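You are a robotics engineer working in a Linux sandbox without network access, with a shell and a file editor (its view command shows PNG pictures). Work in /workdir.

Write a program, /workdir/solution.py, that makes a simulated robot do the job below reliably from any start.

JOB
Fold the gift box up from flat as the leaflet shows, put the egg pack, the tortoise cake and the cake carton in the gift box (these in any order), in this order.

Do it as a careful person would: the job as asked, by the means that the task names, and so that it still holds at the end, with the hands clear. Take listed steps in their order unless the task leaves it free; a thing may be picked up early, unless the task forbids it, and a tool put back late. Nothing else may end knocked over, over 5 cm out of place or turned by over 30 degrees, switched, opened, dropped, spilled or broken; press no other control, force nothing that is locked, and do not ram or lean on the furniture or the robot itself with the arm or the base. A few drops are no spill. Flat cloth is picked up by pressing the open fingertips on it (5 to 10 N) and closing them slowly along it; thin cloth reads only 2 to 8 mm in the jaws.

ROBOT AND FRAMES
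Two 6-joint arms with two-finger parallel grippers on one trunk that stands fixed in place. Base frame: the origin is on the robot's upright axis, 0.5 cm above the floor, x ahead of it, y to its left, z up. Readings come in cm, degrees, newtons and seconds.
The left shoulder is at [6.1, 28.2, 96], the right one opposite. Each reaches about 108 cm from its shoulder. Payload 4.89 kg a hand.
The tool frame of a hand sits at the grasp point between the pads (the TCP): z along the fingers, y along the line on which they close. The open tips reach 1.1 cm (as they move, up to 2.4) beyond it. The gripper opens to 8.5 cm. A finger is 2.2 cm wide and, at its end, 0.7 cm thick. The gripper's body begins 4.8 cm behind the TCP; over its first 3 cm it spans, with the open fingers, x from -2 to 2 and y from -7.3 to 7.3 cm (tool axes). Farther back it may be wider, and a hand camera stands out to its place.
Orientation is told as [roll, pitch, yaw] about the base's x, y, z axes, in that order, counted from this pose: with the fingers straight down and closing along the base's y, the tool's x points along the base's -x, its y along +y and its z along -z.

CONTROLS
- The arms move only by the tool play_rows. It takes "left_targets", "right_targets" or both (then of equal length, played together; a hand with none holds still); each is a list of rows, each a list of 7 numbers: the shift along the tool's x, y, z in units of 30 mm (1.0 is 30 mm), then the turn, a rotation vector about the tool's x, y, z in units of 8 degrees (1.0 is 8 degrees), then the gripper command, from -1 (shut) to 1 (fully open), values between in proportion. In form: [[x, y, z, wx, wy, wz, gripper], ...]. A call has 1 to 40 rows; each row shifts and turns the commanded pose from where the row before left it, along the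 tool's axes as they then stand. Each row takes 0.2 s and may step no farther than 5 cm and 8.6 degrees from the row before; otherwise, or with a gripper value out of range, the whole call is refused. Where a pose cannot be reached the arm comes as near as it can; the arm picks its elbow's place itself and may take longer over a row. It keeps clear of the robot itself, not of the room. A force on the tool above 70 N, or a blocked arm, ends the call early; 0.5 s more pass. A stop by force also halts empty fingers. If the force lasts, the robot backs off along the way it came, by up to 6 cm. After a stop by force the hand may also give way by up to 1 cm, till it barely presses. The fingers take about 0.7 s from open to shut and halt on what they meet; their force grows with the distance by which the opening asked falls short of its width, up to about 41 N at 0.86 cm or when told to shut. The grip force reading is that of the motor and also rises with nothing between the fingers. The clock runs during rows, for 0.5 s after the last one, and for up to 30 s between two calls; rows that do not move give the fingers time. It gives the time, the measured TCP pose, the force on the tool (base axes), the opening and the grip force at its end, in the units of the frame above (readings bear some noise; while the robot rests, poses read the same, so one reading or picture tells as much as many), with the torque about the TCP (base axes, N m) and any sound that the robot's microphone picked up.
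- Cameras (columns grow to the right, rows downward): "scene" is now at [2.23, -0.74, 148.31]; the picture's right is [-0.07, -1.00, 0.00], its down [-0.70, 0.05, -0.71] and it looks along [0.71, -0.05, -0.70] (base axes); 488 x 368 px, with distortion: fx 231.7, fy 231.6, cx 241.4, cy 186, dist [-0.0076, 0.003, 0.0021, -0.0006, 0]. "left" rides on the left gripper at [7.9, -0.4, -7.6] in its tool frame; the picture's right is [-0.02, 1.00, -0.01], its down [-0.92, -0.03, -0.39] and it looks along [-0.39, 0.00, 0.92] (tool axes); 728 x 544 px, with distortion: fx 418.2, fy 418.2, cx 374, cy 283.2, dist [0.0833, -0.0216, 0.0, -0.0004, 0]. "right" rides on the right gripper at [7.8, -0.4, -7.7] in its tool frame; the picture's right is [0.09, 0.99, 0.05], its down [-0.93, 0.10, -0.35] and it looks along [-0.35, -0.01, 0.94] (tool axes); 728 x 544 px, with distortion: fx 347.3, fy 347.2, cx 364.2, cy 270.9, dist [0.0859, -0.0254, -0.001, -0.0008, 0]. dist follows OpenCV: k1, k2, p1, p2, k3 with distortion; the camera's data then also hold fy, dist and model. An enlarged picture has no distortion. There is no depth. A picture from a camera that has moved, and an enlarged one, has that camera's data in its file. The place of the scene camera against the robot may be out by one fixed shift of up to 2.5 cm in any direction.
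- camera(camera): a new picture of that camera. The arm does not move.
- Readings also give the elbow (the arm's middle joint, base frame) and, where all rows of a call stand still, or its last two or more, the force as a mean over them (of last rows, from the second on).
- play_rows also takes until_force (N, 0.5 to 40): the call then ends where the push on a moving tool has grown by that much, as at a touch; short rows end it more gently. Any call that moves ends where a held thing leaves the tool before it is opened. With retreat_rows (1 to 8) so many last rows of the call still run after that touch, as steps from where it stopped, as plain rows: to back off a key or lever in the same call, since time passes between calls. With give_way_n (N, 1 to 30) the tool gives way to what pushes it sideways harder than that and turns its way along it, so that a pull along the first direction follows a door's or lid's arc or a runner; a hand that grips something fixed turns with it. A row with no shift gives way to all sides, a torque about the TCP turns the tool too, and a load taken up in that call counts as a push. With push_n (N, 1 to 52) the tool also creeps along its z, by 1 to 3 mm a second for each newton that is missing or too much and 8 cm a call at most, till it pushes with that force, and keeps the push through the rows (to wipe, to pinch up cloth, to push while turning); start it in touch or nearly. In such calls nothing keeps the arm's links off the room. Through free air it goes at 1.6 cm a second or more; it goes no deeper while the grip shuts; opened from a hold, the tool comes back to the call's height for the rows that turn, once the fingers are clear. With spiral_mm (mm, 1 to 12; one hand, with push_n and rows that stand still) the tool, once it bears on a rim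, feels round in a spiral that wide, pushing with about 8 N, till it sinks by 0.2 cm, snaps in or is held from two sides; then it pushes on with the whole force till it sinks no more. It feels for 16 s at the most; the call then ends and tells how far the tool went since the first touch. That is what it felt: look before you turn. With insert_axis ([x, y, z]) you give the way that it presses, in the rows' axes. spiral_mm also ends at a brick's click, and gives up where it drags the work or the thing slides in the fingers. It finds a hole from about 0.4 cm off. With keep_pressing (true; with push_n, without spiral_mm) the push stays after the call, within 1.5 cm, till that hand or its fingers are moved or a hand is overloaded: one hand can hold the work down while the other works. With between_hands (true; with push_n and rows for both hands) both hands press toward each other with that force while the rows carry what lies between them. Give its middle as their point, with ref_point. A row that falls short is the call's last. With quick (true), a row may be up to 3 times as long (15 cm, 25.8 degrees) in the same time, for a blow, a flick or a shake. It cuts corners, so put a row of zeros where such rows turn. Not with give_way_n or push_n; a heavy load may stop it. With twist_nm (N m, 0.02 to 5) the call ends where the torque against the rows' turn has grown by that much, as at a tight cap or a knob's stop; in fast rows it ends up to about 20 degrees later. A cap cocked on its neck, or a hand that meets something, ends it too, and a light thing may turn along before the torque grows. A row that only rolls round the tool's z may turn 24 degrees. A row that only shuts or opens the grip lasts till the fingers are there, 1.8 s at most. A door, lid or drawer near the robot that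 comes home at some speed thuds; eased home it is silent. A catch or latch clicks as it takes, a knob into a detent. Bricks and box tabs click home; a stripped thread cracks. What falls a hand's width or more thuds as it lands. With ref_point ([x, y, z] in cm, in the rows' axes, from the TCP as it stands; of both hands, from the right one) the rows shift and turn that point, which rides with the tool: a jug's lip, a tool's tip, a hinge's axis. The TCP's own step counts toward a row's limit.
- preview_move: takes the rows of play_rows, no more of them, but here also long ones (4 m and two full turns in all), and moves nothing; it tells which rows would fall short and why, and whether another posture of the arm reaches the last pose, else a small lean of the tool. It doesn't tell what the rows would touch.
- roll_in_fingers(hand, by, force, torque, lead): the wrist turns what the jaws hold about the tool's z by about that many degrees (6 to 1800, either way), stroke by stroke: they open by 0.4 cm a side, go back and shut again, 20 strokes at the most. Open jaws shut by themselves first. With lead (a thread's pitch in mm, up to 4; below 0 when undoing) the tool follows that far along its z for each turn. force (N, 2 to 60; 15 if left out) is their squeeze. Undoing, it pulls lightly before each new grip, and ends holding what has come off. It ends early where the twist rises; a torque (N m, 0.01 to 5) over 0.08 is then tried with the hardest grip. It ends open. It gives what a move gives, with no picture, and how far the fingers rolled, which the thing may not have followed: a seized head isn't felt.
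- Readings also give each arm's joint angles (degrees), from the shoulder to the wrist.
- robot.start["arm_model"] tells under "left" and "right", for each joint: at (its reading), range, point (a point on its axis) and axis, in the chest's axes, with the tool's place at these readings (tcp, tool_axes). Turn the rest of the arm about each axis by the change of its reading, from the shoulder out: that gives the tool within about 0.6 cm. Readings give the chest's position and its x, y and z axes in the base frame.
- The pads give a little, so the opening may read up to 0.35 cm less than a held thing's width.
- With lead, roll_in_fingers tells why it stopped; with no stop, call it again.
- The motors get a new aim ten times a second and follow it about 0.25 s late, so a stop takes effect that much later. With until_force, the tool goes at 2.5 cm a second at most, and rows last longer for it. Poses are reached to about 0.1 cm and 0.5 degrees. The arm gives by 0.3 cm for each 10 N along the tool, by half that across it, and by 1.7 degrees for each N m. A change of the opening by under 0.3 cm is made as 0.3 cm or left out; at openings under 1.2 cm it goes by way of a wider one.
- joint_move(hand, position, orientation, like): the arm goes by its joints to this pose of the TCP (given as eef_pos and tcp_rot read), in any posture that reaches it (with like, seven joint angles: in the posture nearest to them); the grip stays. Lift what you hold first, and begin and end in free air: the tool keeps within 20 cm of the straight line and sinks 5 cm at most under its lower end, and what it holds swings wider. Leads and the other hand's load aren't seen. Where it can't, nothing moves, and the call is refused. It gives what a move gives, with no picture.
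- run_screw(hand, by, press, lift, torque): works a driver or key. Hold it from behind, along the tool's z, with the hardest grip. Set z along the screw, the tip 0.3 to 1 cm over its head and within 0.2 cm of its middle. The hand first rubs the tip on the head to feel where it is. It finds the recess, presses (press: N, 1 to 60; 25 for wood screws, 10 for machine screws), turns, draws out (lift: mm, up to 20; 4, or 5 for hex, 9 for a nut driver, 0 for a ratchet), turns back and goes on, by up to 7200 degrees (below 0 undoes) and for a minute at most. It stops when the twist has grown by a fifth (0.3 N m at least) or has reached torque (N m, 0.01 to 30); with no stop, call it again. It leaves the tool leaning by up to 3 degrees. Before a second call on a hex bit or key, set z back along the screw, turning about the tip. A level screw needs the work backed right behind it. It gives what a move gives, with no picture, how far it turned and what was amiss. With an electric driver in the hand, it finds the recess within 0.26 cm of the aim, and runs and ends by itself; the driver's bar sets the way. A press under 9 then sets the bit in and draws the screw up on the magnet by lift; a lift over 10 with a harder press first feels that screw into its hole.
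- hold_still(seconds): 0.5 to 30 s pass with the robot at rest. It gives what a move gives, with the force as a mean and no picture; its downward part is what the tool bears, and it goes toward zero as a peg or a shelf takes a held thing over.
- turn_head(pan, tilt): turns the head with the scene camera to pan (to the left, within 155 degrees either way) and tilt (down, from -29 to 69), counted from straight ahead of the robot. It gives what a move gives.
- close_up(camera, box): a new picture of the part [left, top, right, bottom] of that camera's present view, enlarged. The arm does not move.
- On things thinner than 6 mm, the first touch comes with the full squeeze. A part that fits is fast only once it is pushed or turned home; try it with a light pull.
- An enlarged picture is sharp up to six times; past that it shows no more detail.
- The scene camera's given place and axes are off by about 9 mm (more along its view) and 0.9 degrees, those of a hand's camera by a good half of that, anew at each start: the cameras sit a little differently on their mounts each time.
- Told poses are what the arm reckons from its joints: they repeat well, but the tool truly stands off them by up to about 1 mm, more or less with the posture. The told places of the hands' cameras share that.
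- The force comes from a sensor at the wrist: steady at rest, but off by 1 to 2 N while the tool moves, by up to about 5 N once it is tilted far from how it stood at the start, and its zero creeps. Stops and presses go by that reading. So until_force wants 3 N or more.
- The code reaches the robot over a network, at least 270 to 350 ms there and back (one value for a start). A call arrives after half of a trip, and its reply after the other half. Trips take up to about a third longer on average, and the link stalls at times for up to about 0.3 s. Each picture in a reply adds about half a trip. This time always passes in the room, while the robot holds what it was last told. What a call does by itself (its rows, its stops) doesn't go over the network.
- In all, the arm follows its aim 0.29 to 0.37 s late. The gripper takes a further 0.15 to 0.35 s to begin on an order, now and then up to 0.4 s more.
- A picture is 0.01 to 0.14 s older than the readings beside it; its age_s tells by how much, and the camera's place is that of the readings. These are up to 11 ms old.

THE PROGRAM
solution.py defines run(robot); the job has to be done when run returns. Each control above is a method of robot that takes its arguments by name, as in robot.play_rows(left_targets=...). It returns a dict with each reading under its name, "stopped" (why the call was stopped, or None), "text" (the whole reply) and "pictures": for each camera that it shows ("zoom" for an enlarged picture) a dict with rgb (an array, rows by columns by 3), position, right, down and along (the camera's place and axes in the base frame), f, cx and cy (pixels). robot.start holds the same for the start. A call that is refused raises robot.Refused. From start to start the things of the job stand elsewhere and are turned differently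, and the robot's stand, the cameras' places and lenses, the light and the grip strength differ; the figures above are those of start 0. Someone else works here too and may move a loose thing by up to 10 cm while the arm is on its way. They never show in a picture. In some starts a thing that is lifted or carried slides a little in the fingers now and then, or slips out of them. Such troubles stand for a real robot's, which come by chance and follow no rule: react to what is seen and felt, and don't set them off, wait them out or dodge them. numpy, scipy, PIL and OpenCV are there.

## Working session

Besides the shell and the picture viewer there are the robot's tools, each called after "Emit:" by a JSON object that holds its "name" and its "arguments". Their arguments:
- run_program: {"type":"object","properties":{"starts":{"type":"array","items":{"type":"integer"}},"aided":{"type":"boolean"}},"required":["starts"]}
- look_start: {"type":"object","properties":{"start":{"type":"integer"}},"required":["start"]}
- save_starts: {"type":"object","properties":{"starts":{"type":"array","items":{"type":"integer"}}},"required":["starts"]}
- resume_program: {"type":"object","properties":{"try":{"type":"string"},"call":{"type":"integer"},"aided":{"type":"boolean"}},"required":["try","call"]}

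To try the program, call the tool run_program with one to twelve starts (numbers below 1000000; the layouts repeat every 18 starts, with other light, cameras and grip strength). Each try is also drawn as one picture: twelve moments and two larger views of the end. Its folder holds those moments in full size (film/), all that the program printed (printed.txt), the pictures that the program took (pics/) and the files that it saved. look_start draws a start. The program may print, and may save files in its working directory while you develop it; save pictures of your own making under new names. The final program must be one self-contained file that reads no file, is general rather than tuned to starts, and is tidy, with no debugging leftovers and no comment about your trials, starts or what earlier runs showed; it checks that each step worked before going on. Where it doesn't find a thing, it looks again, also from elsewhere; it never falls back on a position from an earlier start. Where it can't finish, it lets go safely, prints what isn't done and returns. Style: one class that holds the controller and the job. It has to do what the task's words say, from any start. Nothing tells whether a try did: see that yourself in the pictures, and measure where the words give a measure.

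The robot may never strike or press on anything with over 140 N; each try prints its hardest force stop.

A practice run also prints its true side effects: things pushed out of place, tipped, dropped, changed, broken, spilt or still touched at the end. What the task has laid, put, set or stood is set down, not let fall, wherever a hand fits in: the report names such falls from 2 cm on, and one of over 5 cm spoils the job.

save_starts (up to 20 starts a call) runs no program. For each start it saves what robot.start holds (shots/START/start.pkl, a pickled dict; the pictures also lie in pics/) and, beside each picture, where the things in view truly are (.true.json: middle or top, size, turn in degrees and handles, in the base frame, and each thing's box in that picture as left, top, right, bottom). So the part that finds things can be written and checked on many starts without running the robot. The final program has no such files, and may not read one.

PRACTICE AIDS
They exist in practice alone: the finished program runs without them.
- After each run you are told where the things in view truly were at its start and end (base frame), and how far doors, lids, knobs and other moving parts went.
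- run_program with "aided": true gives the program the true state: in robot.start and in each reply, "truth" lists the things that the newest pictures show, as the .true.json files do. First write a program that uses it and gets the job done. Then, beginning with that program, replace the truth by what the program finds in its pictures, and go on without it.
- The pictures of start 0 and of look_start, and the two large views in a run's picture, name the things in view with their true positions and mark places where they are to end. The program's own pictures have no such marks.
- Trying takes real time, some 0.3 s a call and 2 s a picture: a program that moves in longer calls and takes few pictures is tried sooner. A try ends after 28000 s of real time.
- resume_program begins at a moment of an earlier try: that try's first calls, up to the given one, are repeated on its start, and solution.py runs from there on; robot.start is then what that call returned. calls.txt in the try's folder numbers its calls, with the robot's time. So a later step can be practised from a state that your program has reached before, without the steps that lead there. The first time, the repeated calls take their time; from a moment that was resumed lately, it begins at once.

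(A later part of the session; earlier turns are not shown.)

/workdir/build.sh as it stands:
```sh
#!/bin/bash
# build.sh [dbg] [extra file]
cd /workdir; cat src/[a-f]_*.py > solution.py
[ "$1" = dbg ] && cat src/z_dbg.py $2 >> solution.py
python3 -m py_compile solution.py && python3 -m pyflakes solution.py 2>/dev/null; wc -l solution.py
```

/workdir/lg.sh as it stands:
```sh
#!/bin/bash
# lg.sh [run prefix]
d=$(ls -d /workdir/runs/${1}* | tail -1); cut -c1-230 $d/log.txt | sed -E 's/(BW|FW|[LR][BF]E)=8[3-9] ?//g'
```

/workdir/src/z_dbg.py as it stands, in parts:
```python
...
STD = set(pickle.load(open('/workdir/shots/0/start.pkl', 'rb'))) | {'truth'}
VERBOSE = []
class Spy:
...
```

```bash
cd /workdir && ls runs/050_start1814/pics | grep png | tr '\n' ' '; echo; ls runs/050_start1815/pics | grep png | tr '\n' ' '; echo; grep -v "play_rows$" runs/050_start1815/calls.txt | tail -60; grep -v "play_rows$\|camera$\|hold_still$" runs/050_start1810/calls.txt; cat grid.py; cat ov.py; cat dev/r24.py
```

```text
000_left.png 000_right.png 000_scene.png 001_scene.png 005_left.png 006_right.png 011_right.png 014_right.png 016_left.png 019_left.png 028_right.png 054_right.png 063_right.png 080_right.png 089_right.png 102_right.png 110_left.png 124_left.png 145_left.png 154_right.png 174_right.png 181_right.png 187_right.png 194_right.png 201_right.png 207_right.png 
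000_left.png 000_right.png 000_scene.png 001_scene.png 005_left.png 006_right.png 012_right.png 014_right.png 017_left.png 019_left.png 029_right.png 045_right.png 058_right.png 068_right.png 085_right.png 096_right.png 105_right.png 118_right.png 126_left.png 139_left.png 160_left.png 169_right.png 190_right.png 217_left.png 242_left.png 251_right.png 253_left.png 256_left.png 265_right.png 269_right.png 279_left.png 281_left.png 284_left.png 313_right.png 317_right.png 327_left.png 329_left.png 331_right.png 333_left.png 335_left.png 337_left.png 339_left.png 342_left.png 359_right.png 363_right.png 368_left.png 
1 0.2 s camera
4 7.8 s camera
5 8.4 s camera
9 18.6 s camera
11 22.9 s camera
13 25.5 s camera
15 29.7 s camera
22 44.7 s camera
30 71.4 s hold_still
33 78.0 s camera
42 99.8 s camera
50 116.0 s camera
60 144.9 s hold_still
63 151.5 s camera
72 172.5 s camera
79 186.3 s camera
82 201.8 s hold_still
86 217.2 s hold_still
89 223.7 s camera
96 238.4 s camera
99 253.8 s hold_still
103 269.2 s hold_still
106 275.7 s camera
121 310.9 s hold_still
124 315.6 s camera
132 334.6 s camera
148 369.4 s hold_still
151 373.9 s camera
176 435.0 s camera
199 490.2 s camera
207 513.9 s camera
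209 517.1 s camera
212 523.2 s camera
220 540.2 s camera
224 549.8 s camera
233 571.3 s camera
235 576.2 s camera
238 580.0 s camera
265 632.3 s camera
269 641.3 s camera
278 662.8 s camera
280 665.5 s camera
282 668.0 s camera
284 670.9 s camera
286 674.9 s camera
288 677.6 s camera
290 682.3 s camera
293 687.7 s camera
309 717.5 s camera
313 726.8 s camera
317 733.6 s camera
import sys,glob,cv2,numpy as np,os
# grid.py run cols width [names...]
run=sorted(glob.glob(f'/workdir/runs/{sys.argv[1]}*'))[-1]; cols=int(sys.argv[2]); w=int(sys.argv[3])
pats=sys.argv[4:] or ['pics/*']
fs=[f for p in pats for f in sorted(glob.glob(f'{run}/{p}*')) if f.endswith('.png') and '000_' not in os.path.basename(f)]
ims=[]
for f in fs:
    im=cv2.imread(f); s=min(w/im.shape[1],w*0.75/im.shape[0]); im=cv2.resize(im,None,fx=s,fy=s,interpolation=cv2.INTER_AREA)
    o=np.zeros((int(w*0.75)+1,w+1,3),np.uint8); o[:im.shape[0],:im.shape[1]]=im[:o.shape[0],:o.shape[1]]
    cv2.putText(o,os.path.basename(f)[:-4],(3,14),0,0.5,(0,255,255),1); ims.append(o)
while len(ims)%cols: ims.append(ims[0]*0)
cv2.imwrite('/workdir/pics/g.png',np.vstack([np.hstack(ims[i:i+cols]) for i in range(0,len(ims),cols)]))
print(run,len(fs))
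import sys,pickle,cv2,numpy as np,glob
src=''.join(open(f).read() for f in sorted(glob.glob('/workdir/src/[a-f]_*.py'))); exec(src)
def load(run,n):
    st,view,truth=pickle.load(open((glob.glob(f'/workdir/runs/{run}') or sorted(glob.glob(f'/workdir/runs/{run}*')))[-1]+f'/pic{n}.pkl','rb'))
    j=GiftBoxJob.__new__(GiftBoxJob); j.__dict__.update(st)
    view['colour']=np.log(cv2.GaussianBlur(np.asarray(view['rgb'],np.float32),(0,0),0.8)+8)
    return j,view,truth
def hinge_pose(j,truth):
    p=dict(j.box)
    for n,t in truth.items():
        if 'now' in t and 'gift' in n:
            w=n.split()[2:]
            k=w[0] if len(w)==2 else (w[0],{'wall':'ridge'}.get(w[1],w[1]))
            p[k]=t['now']
    return p
def overlay(j,view,name,pose,col=(0,255,0),im=None):
    im=np.ascontiguousarray(np.array(view['rgb'])[:,:,::-1]) if im is None else im
    for part in j.parts(name,pose,view['position']):
        h=cv2.convexHull(np.round(j.project(view,part)*8).astype(np.int32)); cv2.polylines(im,[h],True,col,1,cv2.LINE_AA,3)
    return im
def sheet(ims,cols,w=500,name='g'):
    ims=[cv2.resize(i,(w,int(w*0.75)),interpolation=cv2.INTER_AREA) for i in ims]
    while len(ims)%cols: ims.append(ims[0]*0)
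    cv2.imwrite(f'/workdir/pics/{name}.png',np.vstack([np.hstack(ims[i:i+cols]) for i in range(0,len(ims),cols)]))
if __name__=='__main__':
    ims=[]
    for n in sys.argv[2:]:
        j,v,t=load(sys.argv[1],n); ims.append(overlay(j,v,'gift box',hinge_pose(j,t) if t else j.box))
    sheet(ims,min(3,len(ims)))
def run(robot):
    j = Dbg(Spy(robot)); restore(j, '046_start1', 192)
    j.pack_sweets(); j.let_go(); print(j.to_do)
```

```bash
cd /workdir && cp -r src src_050 && ./build.sh && cmp solution.py final_v1.py && echo same && sed -i 's/^VERBOSE = \[\]/VERBOSE = ["lift_edge"]/' src/z_dbg.py && ./build.sh dbg
```

```text
1059 solution.py
same
1121 solution.py
```

```bash
cd /workdir && python3 grid.py 050_start1815 4 400 pics/279 pics/281 pics/284 pics/313 pics/317 pics/327 pics/333 pics/368; sed -n 233,280p runs/050_start1815/calls.txt | tr '\n' ';'; cp pics/g.png pics/g1815.png;  python3 grid.py 050_start1814 3 500 pics/154 pics/174 pics/181 pics/207 pics/145 pics/124
```

```text
/workdir/runs/050_start1815 8
233 571.3 s camera;234 575.9 s play_rows;235 576.2 s camera;236 578.4 s play_rows;237 579.6 s play_rows;238 580.0 s camera;239 582.0 s play_rows;240 584.8 s play_rows;241 586.7 s play_rows;242 588.6 s play_rows;243 591.3 s play_rows;244 592.6 s play_rows;245 594.5 s play_rows;246 596.3 s play_rows;247 598.2 s play_rows;248 600.6 s play_rows;249 601.9 s play_rows;250 603.8 s play_rows;251 606.3 s play_rows;252 607.6 s play_rows;253 609.5 s play_rows;254 612.0 s play_rows;255 613.4 s play_rows;256 615.2 s play_rows;257 618.0 s play_rows;258 619.3 s play_rows;259 621.2 s play_rows;260 623.1 s play_rows;261 625.0 s play_rows;262 626.8 s play_rows;263 630.3 s play_rows;264 632.0 s play_rows;265 632.3 s camera;266 635.3 s play_rows;267 639.3 s play_rows;268 640.9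 s play_rows;269 641.3 s camera;270 643.4 s play_rows;271 645.3 s play_rows;272 649.0 s play_rows;273 652.6 s play_rows;274 655.5 s play_rows;275 656.8 s play_rows;276 658.6 s play_rows;277 662.4 s play_rows;278 662.8 s camera;279 665.1 s play_rows;280 665.5 s camera;/workdir/runs/050_start1814 6
```

View /workdir/pics/g1815.png

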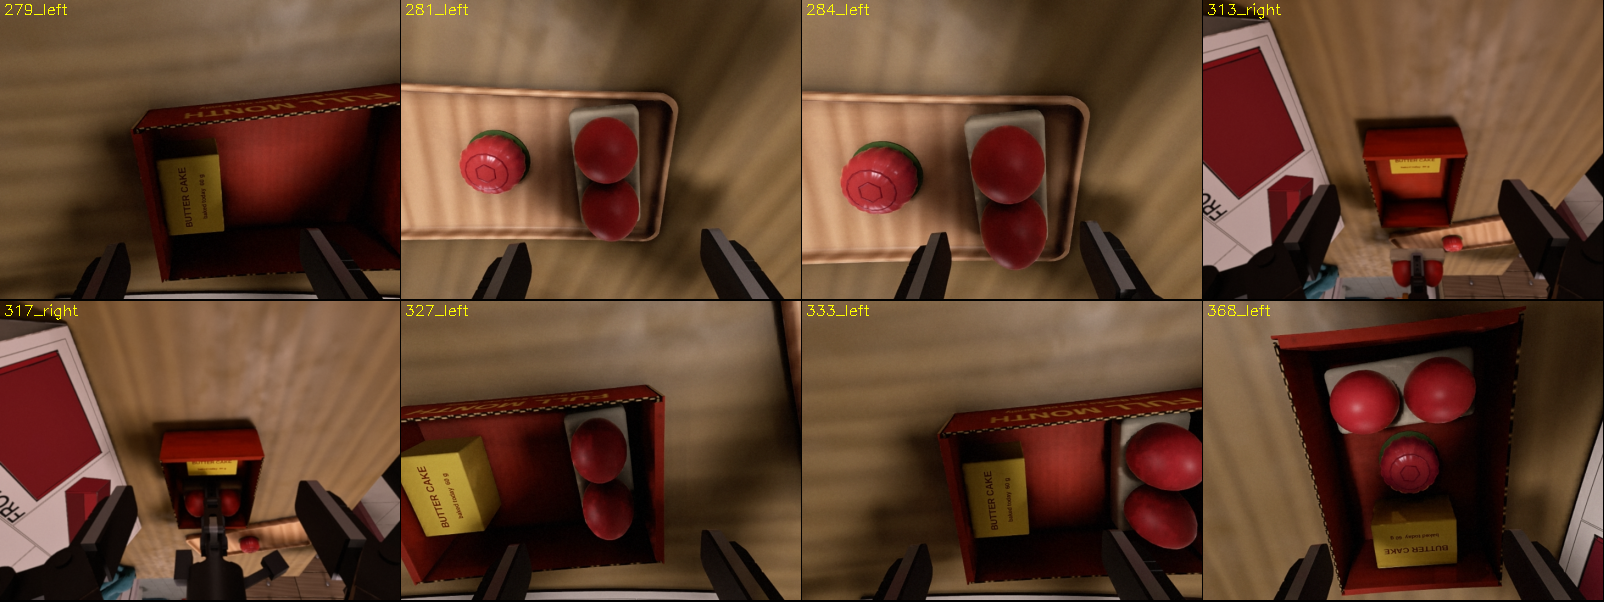

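View /workdir/pics/g.png

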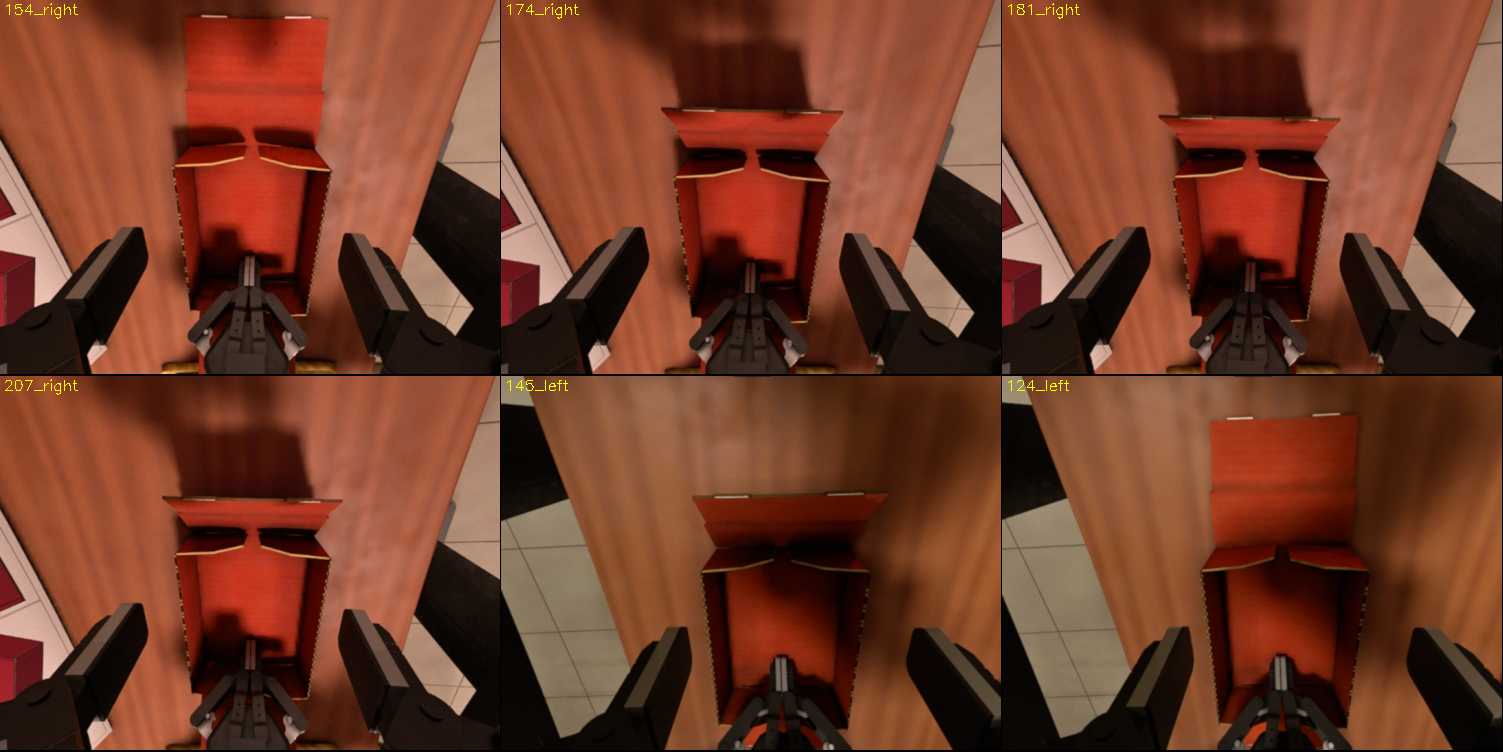

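Emit:
{"name": "run_program", "arguments": {"starts": [1813,1814,1815,1810], "aided": true}}

```text
start 1813: the program ran to its end; ended at 215 s after 128 calls; force stops 0; side effects: none; picture: runs/051_start1813/film.png
truly, at the start (base frame, cm): gift box middle [60.8, -18.4, 73.4], turned -98.0 degrees; egg pack middle [77.3, 17.0, 76.6], turned 92.0 degrees; gift box inside top [61.2, -18.5, 73.5], turned -98.0 degrees; tortoise cake middle [65.4, 18.5, 75.0], turned 178.0 degrees; cake carton middle [57.3, 19.6, 75.5], turned -83.0 degrees; gift box front wall middle [51.9, -17.1, 73.4], turned to 0.0 degrees (shut 90.0, open 0.0); sweets tray middle [66.6, 18.0, 74.0], turned -92.0 degrees; gift box left front ear middle [53.8, -5.1, 73.4], turned to 0.0 degrees (shut 90.0, open 0.0); gift box right front ear middle [50.3, -29.2, 73.4], turned to 0.0 degrees (shut 90.0, open 0.0); gift box left outer wall middle [62.6, -6.3, 73.4], turned to 0.0 degrees (shut 90.0, open 0.0); gift box right outer wall middle [59.0, -30.5, 73.4], turned to 0.0 degrees (shut 90.0, open 0.0); gift box left wall top middle [63.0, -3.5, 73.4], turned to 0.0 degrees (shut 90.0, open 0.0); gift box back wall middle [69.7, -19.7, 73.4], turned to 0.0 degrees (shut 90.0, open 0.0); gift box right wall top middle [58.6, -33.3, 73.4], turned to 0.0 degrees (shut 90.0, open 0.0); gift box left inner wall middle [63.4, -0.8, 73.4], turned to 0.0 degrees (shut 90.0, open 0.0); gift box right inner wall middle [58.2, -36.0, 73.4], turned to 0.0 degrees (shut 90.0, open 0.0)
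truly, at the end (base frame, cm): gift box middle [63.1, -18.9, 73.4], turned -100.0 degrees; egg pack middle [77.3, 17.0, 76.6], turned 92.0 degrees; gift box inside top [63.5, -19.0, 73.5], turned -100.0 degrees; tortoise cake middle [65.4, 18.5, 75.0], turned 178.0 degrees; cake carton middle [57.3, 19.6, 75.5], turned -83.0 degrees; gift box front wall middle [54.6, -17.5, 74.8], turned to 30.3 degrees (shut 90.0, open 0.0); gift box left front ear middle [56.8, -5.5, 74.7], turned to -0.1 degrees (shut 90.0, open 0.0); gift box left outer wall middle [65.2, -6.9, 73.4], turned to 0.0 degrees (shut 90.0, open 0.0); gift box back wall middle [72.0, -20.4, 73.5], turned to 1.3 degrees (shut 90.0, open 0.0); gift box left wall top middle [65.6, -4.1, 73.4], turned to -0.0 degrees (shut 90.0, open 0.0); gift box left back ear middle [73.8, -8.4, 73.5], turned to 0.0 degrees (shut 90.0, open 0.0); gift box left inner wall middle [66.1, -1.3, 73.4], turned to -0.0 degrees (shut 90.0, open 0.0); gift box right front ear middle [52.8, -29.5, 74.7], turned to -0.1 degrees (shut 90.0, open 0.0); gift box right outer wall middle [61.1, -30.9, 73.4], turned to 0.0 degrees (shut 90.0, open 0.0); gift box right back ear middle [69.8, -32.3, 73.5], turned to 0.0 degrees (shut 90.0, open 0.0); gift box right wall top middle [60.6, -33.7, 73.4], turned to 0.0 degrees (shut 90.0, open 0.0)
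truly, parts that move: gift box front wall turns from 90 (shut) to 0 (open) degrees: 0 at the start, 0 to 58.7 on the way, 30.3 at the end; gift box left front ear turns from 90 (shut) to 0 (open) degrees: 0 at the start, -0.1 to 0 on the way, -0.1 at the end; gift box right front ear turns from 90 (shut) to 0 (open) degrees: 0 at the start, -0.1 to 0 on the way, -0.1 at the end; gift box left outer wall turns from 90 (shut) to 0 (open) degrees: 0 at the start, 0 to 0 on the way, 0 at the end; gift box right outer wall turns from 90 (shut) to 0 (open) degrees: 0 at the start, 0 to 0 on the way, 0 at the end; gift box left wall top turns from 90 (shut) to 0 (open) degrees: 0 at the start, 0 to 0 on the way, -0 at the end; gift box back wall turns from 90 (shut) to 0 (open) degrees: 0 at the start, 0 to 1.3 on the way, 1.3 at the end; gift box right wall top turns from 90 (shut) to 0 (open) degrees: 0 at the start, 0 to 0 on the way, 0 at the end
Stopped: the front wall does not stay upright
Not done: folding the gift box
Not done: putting the cake carton in the box
Not done: putting the egg pack in the box
Not done: putting the tortoise cake in the box

start 1814: the program ran to its end; ended at 700 s after 321 calls; force stops 0; side effects: none; picture: runs/051_start1814/film.png
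truly, at the start (base frame, cm): gift box middle [45.5, -13.2, 73.2], turned -87.0 degrees; egg pack middle [51.8, 21.6, 76.2], turned 121.0 degrees; gift box inside top [45.9, -13.2, 73.3], turned -87.0 degrees; tortoise cake middle [42.9, 22.1, 74.9], turned -36.0 degrees; cake carton middle [34.1, 20.7, 75.3], turned 17.0 degrees; gift box right back ear middle [54.9, -24.9, 73.2], turned to 0.0 degrees (shut 90.0, open 0.0); gift box right outer wall middle [46.1, -25.4, 73.2], turned to 0.0 degrees (shut 90.0, open 0.0); gift box right wall top middle [46.3, -28.2, 73.2], turned to 0.0 degrees (shut 90.0, open 0.0); gift box back wall middle [54.4, -12.7, 73.2], turned to 0.0 degrees (shut 90.0, open 0.0); gift box right inner wall middle [46.4, -31.0, 73.2], turned to 0.0 degrees (shut 90.0, open 0.0); gift box right front ear middle [37.3, -25.8, 73.2], turned to 0.0 degrees (shut 90.0, open 0.0); teal toddler t-shirt middle [87.2, 43.0, 76.4], its own corners (two of the hem, then the upper outer ends) [[81.1, 41.9, 73.3], [86.5, 42.4, 73.3], [91.6, 33.2, 73.2], [81.2, 49.5, 73.2]], the middle of its top edge [96.4, 42.6, 73.6], 20% lying open; gift box front wall middle [36.5, -13.7, 73.2], turned to 0.0 degrees (shut 90.0, open 0.0); gift box leaflet middle [79.0, -7.7, 86.4], turned -83.0 degrees; sweets tray middle [43.4, 21.2, 73.8], turned -81.0 degrees; gift box left back ear middle [53.6, -0.6, 73.2], turned to 0.0 degrees (shut 90.0, open 0.0)
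truly, at the end (base frame, cm): gift box middle [46.2, -14.5, 73.2], turned -86.0 degrees; egg pack middle [46.3, -8.5, 76.0], turned 180.0 degrees; gift box inside top [46.6, -14.5, 73.3], turned -86.0 degrees; tortoise cake middle [46.8, -15.0, 74.7], turned -30.0 degrees; cake carton middle [46.8, -21.1, 75.1], turned 4.0 degrees; gift box right wall top middle [46.8, -23.9, 78.4], turned to 88.9 degrees (shut 90.0, open 0.0); gift box left wall top middle [45.6, -5.1, 78.4], turned to 88.4 degrees (shut 90.0, open 0.0); gift box back wall middle [52.6, -14.1, 75.8], turned to 88.9 degrees (shut 90.0, open 0.0); gift box front wall middle [39.8, -14.9, 75.8], turned to 88.9 degrees (shut 90.0, open 0.0); gift box right inner wall middle [46.8, -23.6, 75.9], turned to 90.3 degrees (shut 90.0, open 0.0); gift box right outer wall middle [46.8, -24.1, 75.8], turned to 89.5 degrees (shut 90.0, open 0.0); gift box left inner wall middle [45.6, -5.4, 75.9], turned to 90.8 degrees (shut 90.0, open 0.0); gift box right front ear middle [43.2, -24.1, 75.7], turned to 89.6 degrees (shut 90.0, open 0.0); gift box left outer wall middle [45.6, -4.9, 75.8], turned to 89.5 degrees (shut 90.0, open 0.0); gift box left back ear middle [49.2, -4.9, 75.7], turned to 89.6 degrees (shut 90.0, open 0.0); gift box left front ear middle [42.0, -5.4, 75.7], turned to 89.6 degrees (shut 90.0, open 0.0)
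truly, parts that move: gift box right back ear turns from 90 (shut) to 0 (open) degrees: 0 at the start, -30.6 to 144.5 on the way, 89.6 at the end; gift box right outer wall turns from 90 (shut) to 0 (open) degrees: 0 at the start, 0 to 91.3 on the way, 89.5 at the end; gift box right wall top turns from 90 (shut) to 0 (open) degrees: 0 at the start, 0 to 102.3 on the way, 88.9 at the end; gift box back wall turns from 90 (shut) to 0 (open) degrees: 0 at the start, 0 to 150.6 on the way, 88.9 at the end; gift box right inner wall turns from 90 (shut) to 0 (open) degrees: 0 at the start, 0 to 106.6 on the way, 90.3 at the end; gift box right front ear turns from 90 (shut) to 0 (open) degrees: 0 at the start, -33.9 to 145 on the way, 89.6 at the end; gift box front wall turns from 90 (shut) to 0 (open) degrees: 0 at the start, 0 to 151.3 on the way, 88.9 at the end; gift box left back ear turns from 90 (shut) to 0 (open) degrees: 0 at the start, -30.6 to 145.1 on the way, 89.6 at the end

start 1815: the program ran to its end; ended at 734 s after 314 calls; force stops 1, the hardest at 70 N; side effects: month eggs broken; picture: runs/051_start1815/film.png
truly, at the start (base frame, cm): gift box middle [42.2, -35.9, 73.9], turned -101.0 degrees; egg pack middle [58.1, -1.6, 77.1], turned -75.0 degrees; gift box inside top [42.6, -36.0, 74.0], turned -101.0 degrees; tortoise cake middle [48.8, -2.8, 75.5], turned 159.0 degrees; cake carton middle [39.3, -5.0, 76.0], turned 84.0 degrees; sweets tray middle [49.0, -3.8, 74.4], turned -81.0 degrees; gift box left inner wall middle [45.5, -18.4, 73.9], turned to 0.0 degrees (shut 90.0, open 0.0); gift box left wall top middle [45.0, -21.1, 73.9], turned to 0.0 degrees (shut 90.0, open 0.0); gift box left back ear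 middle [53.1, -25.6, 73.9], turned to 0.0 degrees (shut 90.0, open 0.0); gift box right back ear middle [48.5, -49.5, 73.9], turned to 0.0 degrees (shut 90.0, open 0.0); gift box right outer wall middle [39.9, -47.9, 73.9], turned to 0.0 degrees (shut 90.0, open 0.0); gift box left outer wall middle [44.5, -23.9, 73.9], turned to 0.0 degrees (shut 90.0, open 0.0); gift box right wall top middle [39.4, -50.7, 73.9], turned to 0.0 degrees (shut 90.0, open 0.0); gift box back wall middle [51.0, -37.6, 73.9], turned to 0.0 degrees (shut 90.0, open 0.0); gift box right inner wall middle [38.8, -53.4, 73.9], turned to 0.0 degrees (shut 90.0, open 0.0); gift box right front ear middle [31.3, -46.2, 73.9], turned to 0.0 degrees (shut 90.0, open 0.0)
truly, at the end (base frame, cm): gift box middle [52.5, -31.6, 73.8], turned -100.0 degrees; egg pack middle [53.4, -26.0, 76.9], turned -10.0 degrees; gift box inside top [52.9, -31.7, 73.9], turned -100.0 degrees; tortoise cake middle [52.4, -32.0, 75.3], turned 159.0 degrees; cake carton middle [51.3, -38.1, 75.7], turned 170.0 degrees; gift box right wall top middle [50.8, -40.8, 79.1], turned to 89.7 degrees (shut 90.0, open 0.0); gift box left wall top middle [54.1, -22.4, 79.1], turned to 88.2 degrees (shut 90.0, open 0.0); gift box back wall middle [58.7, -32.7, 76.5], turned to 90.2 degrees (shut 90.0, open 0.0); gift box front wall middle [46.2, -30.5, 76.5], turned to 89.4 degrees (shut 90.0, open 0.0); gift box right inner wall middle [50.8, -40.6, 76.5], turned to 89.5 degrees (shut 90.0, open 0.0); gift box right outer wall middle [50.7, -41.1, 76.5], turned to 89.5 degrees (shut 90.0, open 0.0); gift box right front ear middle [47.3, -40.2, 76.3], turned to 89.6 degrees (shut 90.0, open 0.0); gift box left inner wall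 middle [54.1, -22.7, 76.5], turned to 91.0 degrees (shut 90.0, open 0.0); gift box right back ear middle [54.3, -41.5, 76.3], turned to 89.6 degrees (shut 90.0, open 0.0); gift box left outer wall middle [54.2, -22.2, 76.5], turned to 89.5 degrees (shut 90.0, open 0.0); gift box left front ear middle [50.6, -21.8, 76.3], turned to 89.6 degrees (shut 90.0, open 0.0)
truly, parts that move: gift box left inner wall turns from 90 (shut) to 0 (open) degrees: 0 at the start, -1.6 to 107.6 on the way, 91 at the end; gift box left wall top turns from 90 (shut) to 0 (open) degrees: 0 at the start, 0 to 101.1 on the way, 88.2 at the end; gift box left back ear turns from 90 (shut) to 0 (open) degrees: 0 at the start, -46 to 144.7 on the way, 89.6 at the end; gift box right back ear turns from 90 (shut) to 0 (open) degrees: 0 at the start, -46 to 144.7 on the way, 89.6 at the end; gift box right outer wall turns from 90 (shut) to 0 (open) degrees: 0 at the start, 0 to 90.8 on the way, 89.5 at the end; gift box left outer wall turns from 90 (shut) to 0 (open) degrees: 0 at the start, 0 to 90.5 on the way, 89.5 at the end; gift box right wall top turns from 90 (shut) to 0 (open) degrees: 0 at the start, 0 to 101.8 on the way, 89.7 at the end; gift box back wall turns from 90 (shut) to 0 (open) degrees: 0 at the start, 0 to 153.9 on the way, 90.2 at the end

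start 1810: the program ran to its end; ended at 624 s after 274 calls; force stops 0; side effects: none; picture: runs/051_start1810/film.png
truly, at the start (base frame, cm): gift box middle [53.7, -19.0, 75.1], turned -100.0 degrees; egg pack middle [69.2, 17.3, 78.0], turned 86.0 degrees; gift box inside top [54.1, -19.1, 75.2], turned -100.0 degrees; tortoise cake middle [60.1, 18.4, 76.7], turned 26.0 degrees; cake carton middle [52.6, 19.5, 77.3], turned 99.0 degrees; sweets tray middle [59.7, 17.9, 75.6], turned -97.0 degrees; gift box front wall middle [44.9, -17.5, 75.1], turned to 0.0 degrees (shut 90.0, open 0.0); gift box back wall middle [62.5, -20.6, 75.1], turned to 0.0 degrees (shut 90.0, open 0.0); gift box left outer wall middle [55.8, -7.0, 75.1], turned to 0.0 degrees (shut 90.0, open 0.0); gift box left front ear middle [47.1, -5.6, 75.1], turned to 0.0 degrees (shut 90.0, open 0.0); gift box left wall top middle [56.3, -4.2, 75.1], turned to 0.0 degrees (shut 90.0, open 0.0); gift box right outer wall middle [51.6, -31.1, 75.1], turned to 0.0 degrees (shut 90.0, open 0.0); gift box left back ear middle [64.5, -8.6, 75.1], turned to 0.0 degrees (shut 90.0, open 0.0); gift box left inner wall middle [56.8, -1.5, 75.1], turned to 0.0 degrees (shut 90.0, open 0.0); gift box right front ear middle [43.0, -29.5, 75.1], turned to 0.0 degrees (shut 90.0, open 0.0); gift box right wall top middle [51.1, -33.9, 75.1], turned to 0.0 degrees (shut 90.0, open 0.0)
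truly, at the end (base frame, cm): gift box middle [54.2, -20.2, 75.1], turned -100.0 degrees; egg pack middle [55.4, -13.9, 77.8], turned 170.0 degrees; gift box inside top [54.6, -20.3, 75.2], turned -100.0 degrees; tortoise cake middle [54.2, -20.0, 76.5], turned 25.0 degrees; cake carton middle [53.0, -26.4, 77.1], turned 170.0 degrees; gift box left wall top middle [55.7, -10.9, 80.3], turned to 88.9 degrees (shut 90.0, open 0.0); gift box right wall top middle [52.6, -29.4, 80.3], turned to 89.6 degrees (shut 90.0, open 0.0); gift box front wall middle [47.9, -19.1, 77.7], turned to 89.4 degrees (shut 90.0, open 0.0); gift box back wall middle [60.4, -21.3, 77.7], turned to 89.4 degrees (shut 90.0, open 0.0); gift box left inner wall middle [55.7, -11.2, 77.7], turned to 90.3 degrees (shut 90.0, open 0.0); gift box right inner wall middle [52.6, -29.2, 77.7], turned to 89.6 degrees (shut 90.0, open 0.0); gift box left outer wall middle [55.8, -10.7, 77.7], turned to 89.5 degrees (shut 90.0, open 0.0); gift box right outer wall middle [52.5, -29.7, 77.7], turned to 89.5 degrees (shut 90.0, open 0.0); gift box left front ear middle [52.2, -10.4, 77.6], turned to 89.6 degrees (shut 90.0, open 0.0); gift box left back ear middle [59.3, -11.6, 77.6], turned to 89.6 degrees (shut 90.0, open 0.0); gift box right front ear middle [49.1, -28.8, 77.6], turned to 89.6 degrees (shut 90.0, open 0.0)
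truly, parts that move: gift box front wall turns from 90 (shut) to 0 (open) degrees: 0 at the start, 0 to 150.7 on the way, 89.4 at the end; gift box back wall turns from 90 (shut) to 0 (open) degrees: 0 at the start, 0 to 152.2 on the way, 89.4 at the end; gift box left outer wall turns from 90 (shut) to 0 (open) degrees: 0 at the start, 0 to 90.5 on the way, 89.5 at the end; gift box left front ear turns from 90 (shut) to 0 (open) degrees: 0 at the start, -31 to 143.8 on the way, 89.6 at the end; gift box left wall top turns from 90 (shut) to 0 (open) degrees: 0 at the start, 0 to 103.4 on the way, 88.9 at the end; gift box right outer wall turns from 90 (shut) to 0 (open) degrees: 0 at the start, 0 to 91.2 on the way, 89.5 at the end; gift box left back ear turns from 90 (shut) to 0 (open) degrees: 0 at the start, -37.7 to 144.3 on the way, 89.6 at the end; gift box left inner wall turns from 90 (shut) to 0 (open) degrees: 0 at the start, -0.7 to 105.9 on the way, 90.3 at the end
```

```bash
cd /workdir && ./lg.sh 051_start1813 | cut -c1-150 | head -60; echo ......; ./lg.sh 051_start1815 | cut -c1-260 | grep -v "mv " | grep "!!\|grip\|pick\|hover\|egg" | cut -c1-240
```

```text
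  1    0      search gift box 1.63
  1    0      fit gift box scene err=(0.27,2.72,1.47) yaw-1.1 q=1.00 
  5    7      search gift box 1.65
  5    7      fit gift box right err=(-0.37,0.70,-0.77) yaw-0.6 q=1.00 
 15   28      fit gift box left err=(0.04,-0.05,0.05) yaw-0.3 q=0.92 0=-0.48 1=-0.20 2=-0.83 3=-0.26 4=-0.19 5=-0.07 0=-0.34 1=-0.55 2=-1.06 3=-0.36 4
 15   28 calibrate@1 -> None | 
 22   43      fit gift box right err=(0.02,-0.01,0.05) yaw-0.3 q=0.90 
 22   43 pin@15 left -> None | 
 25   51        mv (-3.5,-12.6,-0.0) w 0.0 26.9 F (0,-4,2) 
 26   52        mv (-3.5,-12.6,-0.0) w 0.0 26.9 F (2,-8,3) 
 27   55        mv (-3.5,-10.5,3.2) w 0.0 30.0 F (0,2,-0) FW=10
 27   55 lift_edge@22 right -> 2.8 | FW=10
 27   55 pin@27 left -> None | FW=10
 30   61        mv (-3.5,-12.7,0.0) w 0.0 29.5 F (0,-1,2) FW=10
 31   62        mv (-3.5,-12.5,-0.0) w 0.0 29.9 F (-0,-1,2) FW=10
 32   63        mv (-3.4,-12.4,0.0) w 0.0 26.8 F (-1,-2,2) FW=10
 33   64        mv (-3.4,-12.4,0.0) w 0.0 26.8 F (0,-5,3) FW=10
 34   65        mv (-3.4,-12.4,0.0) w 0.0 27.1 F (1,-10,4) FW=10
 35   69        mv (-3.4,-10.2,3.3) w 0.0 27.0 F (1,-1,0) FW=52
 35   69 lift_edge@27 right -> 1.7 | FW=52
 35   69 pin@35 left -> None | FW=52
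 38   74        mv (-3.4,-12.7,-0.0) w 0.0 29.7 F (0,-2,4) FW=23
 39   75        mv (-3.5,-12.5,-0.0) w 0.0 29.8 F (-0,-0,2) FW=23
 40   77        mv (-3.5,-12.3,-0.0) w 0.0 29.4 F (-0,0,2) FW=23
 41   78        mv (-3.4,-12.2,-0.0) w 0.0 29.4 F (-0,-1,2) FW=23
 42   79        mv (-3.5,-12.1,-0.0) w 0.0 29.6 F (-0,-1,2) FW=23
 43   80        mv (-3.5,-12.1,-0.0) w 0.0 26.9 F (1,-4,3) FW=23
 44   81        mv (-3.5,-12.0,0.0) w 0.0 26.8 F (1,-7,4) FW=23
 45   85        mv (-3.5,-9.9,3.3) w 0.0 27.2 F (0,0,-1) FW=56
 45   85 lift_edge@35 right -> 1.4 | FW=56
 45   85 pin@45 left -> None | FW=56
 48   90        mv (-3.5,-12.6,0.0) w 0.0 29.9 F (-0,-0,0) FW=25
 49   91        mv (-3.5,-12.4,-0.0) w 0.0 29.9 F (-0,-1,2) FW=25
 50   92        mv (-3.5,-12.3,-0.0) w 0.0 29.5 F (-0,-1,2) FW=25
 51   94        mv (-3.5,-12.2,-0.0) w 0.0 29.6 F (-0,-2,2) FW=25
 52   95        mv (-3.5,-12.0,0.0) w 0.0 29.8 F (-0,-1,3) FW=25
 53   96        mv (-3.5,-12.0,-0.0) w 0.0 26.7 F (-1,-3,3) FW=25
 54   97        mv (-3.5,-12.0,-0.0) w 0.0 27.2 F (1,-7,4) FW=25
 55  101        mv (-3.5,-9.9,3.3) w 0.0 27.1 F (1,0,-1) FW=56
 55  101 lift_edge@45 right -> 1.7 | FW=56
 55  101 pin@55 left -> None | FW=56
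 58  106        mv (-3.5,-12.6,0.0) w 0.0 29.4 F (0,-0,1) FW=27
 59  107        mv (-3.6,-12.5,-0.0) w 0.0 29.2 F (-0,-1,2) FW=27
 60  108        mv (-3.6,-12.4,-0.0) w 0.0 30.0 F (0,-1,2) FW=27
 61  110        mv (-3.5,-12.2,-0.0) w 0.0 29.8 F (0,-2,2) FW=27
 62  111        mv (-3.6,-12.1,-0.0) w 0.0 29.1 F (-1,-1,2) FW=27
 63  112        mv (-3.6,-12.0,-0.0) w 0.0 29.6 F (-0,-1,2) FW=27
 64  113        mv (-3.6,-11.9,0.0) w 0.0 27.0 F (0,-4,3) FW=27
 65  114        mv (-3.6,-11.8,0.0) w 0.0 26.9 F (-3,-8,3) FW=27
 66  118        mv (-3.6,-9.8,3.3) w 0.0 26.9 F (1,0,-0) FW=57
 66  118 lift_edge@55 right -> 1.1 | FW=57
 66  118 pin@66 left -> None | FW=57
 69  123        mv (-3.5,-12.6,0.0) w 0.0 30.1 F (-0,-0,1) FW=28
 70  124        mv (-3.5,-12.4,-0.0) w 0.0 29.5 F (-0,0,1) FW=28
 71  126        mv (-3.5,-12.3,-0.0) w 0.0 30.1 F (0,-1,3) FW=28
 72  127        mv (-3.5,-12.2,-0.0) w 0.0 30.2 F (-1,-1,2) FW=28
 73  128        mv (-3.5,-12.0,-0.0) w 0.0 29.8 F (-1,-1,2) FW=28
 74  129        mv (-3.5,-11.8,-0.0) w 0.0 29.9 F (0,-1,2) FW=28
 75  130        mv (-3.5,-11.8,-0.0) w 0.0 26.7 F (1,-4,3) FW=28
 76  132        mv (-3.5,-11.8,-0.0) w 0.0 26.8 F (1,-7,4) FW=28
......
 37   89      grip (4.0, 0.1) ask 0.00 0.2 22.3 tips (-0.03,6.30,0.83)
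 39   95      grip (0.2, 23.1) ask 3.00 3.0 0.2 tips (0.08,19.18,0.90)
 66  162      grip (4.0, 0.1) ask 0.00 0.2 22.6 tips (0.05,6.34,1.00)
 68  167      grip (0.2, 22.5) ask 3.00 3.0 0.0 tips (0.04,2.24,1.05)
168  420 !! heard click, click
184  462 !! STOP stopped in row 5 (left hand): the held thing left the tool; the commanded pose is now the measured one
186  465 !! STOP stopped in row 2 (right hand): the force on the tool passed its limit at 70 N (the readings are from after the stop); the commanded pose is now the me
196  487 !! heard click, click
199  494      search egg pack 1.41
199  494      fit egg pack left err=(-0.02,-0.06,0.00) yaw+0.5 q=0.93 scale=1.09
204  511      grip (4.0, 0.0) ask 0.00 0.2 22.6 tips (0.04,6.39,0.97)
206  516      grip (0.2, 22.5) ask 3.00 3.0 0.2 tips (-7.96,6.32,0.91)
208  519 slide_box@199 -> None | egg(-30.5,0.4,0.4)y25t0 tor(-27.7,-8.6,0.4)y79t0 cak(-23.9,-17.5,0.4)y4t0
210  522 locate@208 left cake carton -> True | egg(-30.5,0.4,0.4)y25t0 tor(-27.7,-8.6,0.4)y79t0 cak(-23.9,-17.5,0.4)y4t0
213  528 hover@210 left cake carton -> True | egg(-30.5,0.4,0.4)y25t0 tor(-27.7,-8.6,0.4)y79t0 cak(-23.9,-17.5,0.4)y4t0
217  537      grip (5.92, 0.1) ask 5.00 5.05 0.0 tips (-23.92,-17.54,1.63)
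218  539      grip (5.05, 0.0) ask 4.15 4.47 11.0 tips (-23.90,-17.53,1.58)
218  539 pick@213 left cake carton -> True | egg(-30.5,0.4,0.4)y25t0 tor(-27.7,-8.6,0.4)y79t0 cak(-23.9,-17.5,0.4)y4t0
226  557      grip (4.47, 10.8) ask 5.50 5.53 0.0 tips (3.80,0.04,1.22)
227  559 place@218 left cake carton -> True | egg(-30.6,0.3,0.4)y25t0 tor(-27.8,-8.7,0.4)y79t0 cak(3.8,0.0,0.2)y90t0
232  572 push_to_end@227 left cake carton -> None | egg(-30.6,0.3,0.4)y25t0 tor(-27.8,-8.7,0.4)y79t0 cak(6.5,0.0,0.2)y90t0
234  576 locate@232 left cake carton -> True | egg(-30.6,0.3,0.4)y25t0 tor(-27.8,-8.7,0.4)y79t0 cak(6.5,0.0,0.2)y90t0
236  581      search egg pack 1.47
236  581      fit egg pack left err=(-0.01,-0.02,0.00) yaw-0.0 q=0.85 scale=1.09
236  581 locate@234 left egg pack -> True | egg(-30.6,0.3,0.4)y25t0 tor(-27.8,-8.7,0.4)y79t0 cak(6.5,0.0,0.2)y90t0
239  584      search egg pack 1.43
239  584      fit egg pack left err=(0.01,-0.03,0.00) yaw-0.1 q=0.82 scale=1.09
239  584 hover@236 left egg pack -> True | egg(-30.6,0.3,0.4)y25t0 tor(-27.8,-8.7,0.4)y79t0 cak(6.5,0.0,0.2)y90t0
243  594      grip (6.8, 0.1) ask 5.91 5.92 0.0 tips (-30.65,0.26,1.59)
244  596 !! STOP stopped in row 4 (left hand): the held thing left the tool; the commanded pose is now the measured one
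245  597      grip (5.92, 0.0) ask 5.06 5.05 0.1 tips (-30.57,0.26,1.64)
246  599      grip (5.05, 0.1) ask 5.91 5.95 0.1 tips (-30.58,0.27,1.62)
247  601      grip (5.95, 0.1) ask 4.96 5.05 1.6 tips (-30.56,0.26,1.61)
248  603      grip (5.05, 1.6) ask 5.91 5.92 0.0 tips (-30.58,0.28,1.58)
249  606 !! heard crack
249  606      grip (5.92, 0.0) ask 4.86 5.08 0.0 tips (-30.58,0.27,1.60)
250  607      grip (5.08, 0.0) ask 5.91 5.92 0.1 tips (-30.58,0.24,1.60)
251  609      grip (5.92, 0.1) ask 4.76 4.85 1.2 tips (-30.57,0.27,1.59)
252  611      grip (4.85, 1.2) ask 5.91 5.95 0.0 tips (-30.55,0.25,1.60)
253  613      grip (5.95, 0.0) ask 4.66 4.8 4.1 tips (-30.57,0.26,1.58)
254  615      grip (4.8, 4.1) ask 5.91 5.88 0.1 tips (-30.57,0.26,1.61)
255  617      grip (5.88, 0.1) ask 4.56 4.8 4.8 tips (-30.57,0.27,1.56)
256  619      grip (4.8, 4.8) ask 5.91 5.95 0.0 tips (-30.57,0.29,1.60)
257  621      grip (5.95, 0.0) ask 4.46 4.75 8.3 tips (-30.58,0.27,1.65)
257  621 pick@239 left egg pack -> True | egg(-30.6,0.3,0.4)y25t0 tor(-27.8,-8.7,0.4)y79t0 cak(6.5,0.0,0.2)y90t0
265  638      grip (4.75, 7.8) ask 6.41 6.45 0.0 tips (-3.43,0.03,1.38)
266  640 place@257 left egg pack -> True | egg(-3.4,0.0,0.1)y90t0 tor(-27.9,-8.5,0.4)y79t0 cak(6.5,-0.0,0.1)y90t0
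271  654 push_to_end@266 left egg pack -> None | egg(-5.8,0.0,0.1)y90t0 tor(-27.9,-8.5,0.4)y79t0 cak(6.5,-0.0,0.1)y90t0
273  657      search egg pack 1.30
273  657      fit egg pack left err=(0.08,-0.07,0.30) yaw+0.8 q=0.57 scale=1.05
275  660      search egg pack 1.49
275  660      fit egg pack left err=(0.06,-0.11,0.30) yaw+0.4 q=0.86 scale=1.03
275  660 locate@271 left egg pack -> True | egg(-5.8,0.0,0.1)y90t0 tor(-27.9,-8.5,0.4)y79t0 cak(6.5,-0.0,0.1)y90t0
281  669      search egg pack 1.33
281  669      fit egg pack left err=(0.04,-0.07,0.30) yaw+0.7 q=0.60 scale=1.05
283  672      search egg pack 1.47
283  672      fit egg pack left err=(0.07,-0.11,0.30) yaw+0.4 q=0.89 scale=1.03
283  672 make_room@275 left -> [0.53174833 0.         0.        ] | egg(-5.8,-0.1,0.1)y90t0 tor(-27.9,-8.6,0.4)y79t0 cak(6.5,-0.0,0.1)y90t0
285  677 locate@283 left tortoise cake -> True | egg(-5.8,-0.1,0.1)y90t0 tor(-27.9,-8.6,0.4)y79t0 cak(6.5,-0.0,0.1)y90t0
288  682 hover@285 left tortoise cake -> True | egg(-5.8,-0.1,0.1)y90t0 tor(-27.9,-8.6,0.4)y79t0 cak(6.5,-0.0,0.1)y90t0
293  692      grip (6.45, 0.0) ask 5.45 5.45 0.0 tips (-27.66,-8.63,0.53)
294  694      grip (5.45, 0.0) ask 4.60 4.65 0.1 tips (-27.65,-8.63,0.50)
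295  696      grip (4.65, 0.1) ask 5.45 5.45 0.0 tips (-27.66,-8.63,0.58)
296  698 !! STOP stopped in row 4 (left hand): the held thing left the tool; the commanded pose is now the measured one
297  699      grip (5.45, 0.0) ask 4.50 4.55 1.3 tips (-27.63,-8.59,0.55)
298  701      grip (4.55, 1.3) ask 5.45 5.47 0.2 tips (-27.64,-8.51,0.58)
299  703      grip (5.47, 0.2) ask 4.40 4.45 0.9 tips (-27.62,-8.52,0.58)
300  705      grip (4.45, 0.9) ask 5.45 5.45 0.0 tips (-27.64,-8.52,0.56)
301  707      grip (5.45, 0.0) ask 4.30 4.4 2.3 tips (-27.62,-8.55,0.55)
301  707 pick@288 left tortoise cake -> True | egg(-5.8,-0.1,0.1)y90t0 tor(-27.8,-8.5,0.4)y79t0 cak(6.5,-0.0,0.1)y90t0
309  724      grip (4.4, 2.8) ask 5.95 5.95 0.1 tips (0.43,-0.02,0.36)
310  726 place@301 left tortoise cake -> True | egg(-5.8,-0.0,0.1)y90t0 tor(0.2,-0.0,0.1)y79t0 cak(6.4,-0.1,0.1)y90t0
312  729 locate@310 left tortoise cake -> True | egg(-5.8,-0.0,0.1)y90t0 tor(0.2,-0.0,0.1)y79t0 cak(6.4,-0.1,0.1)y90t0
```

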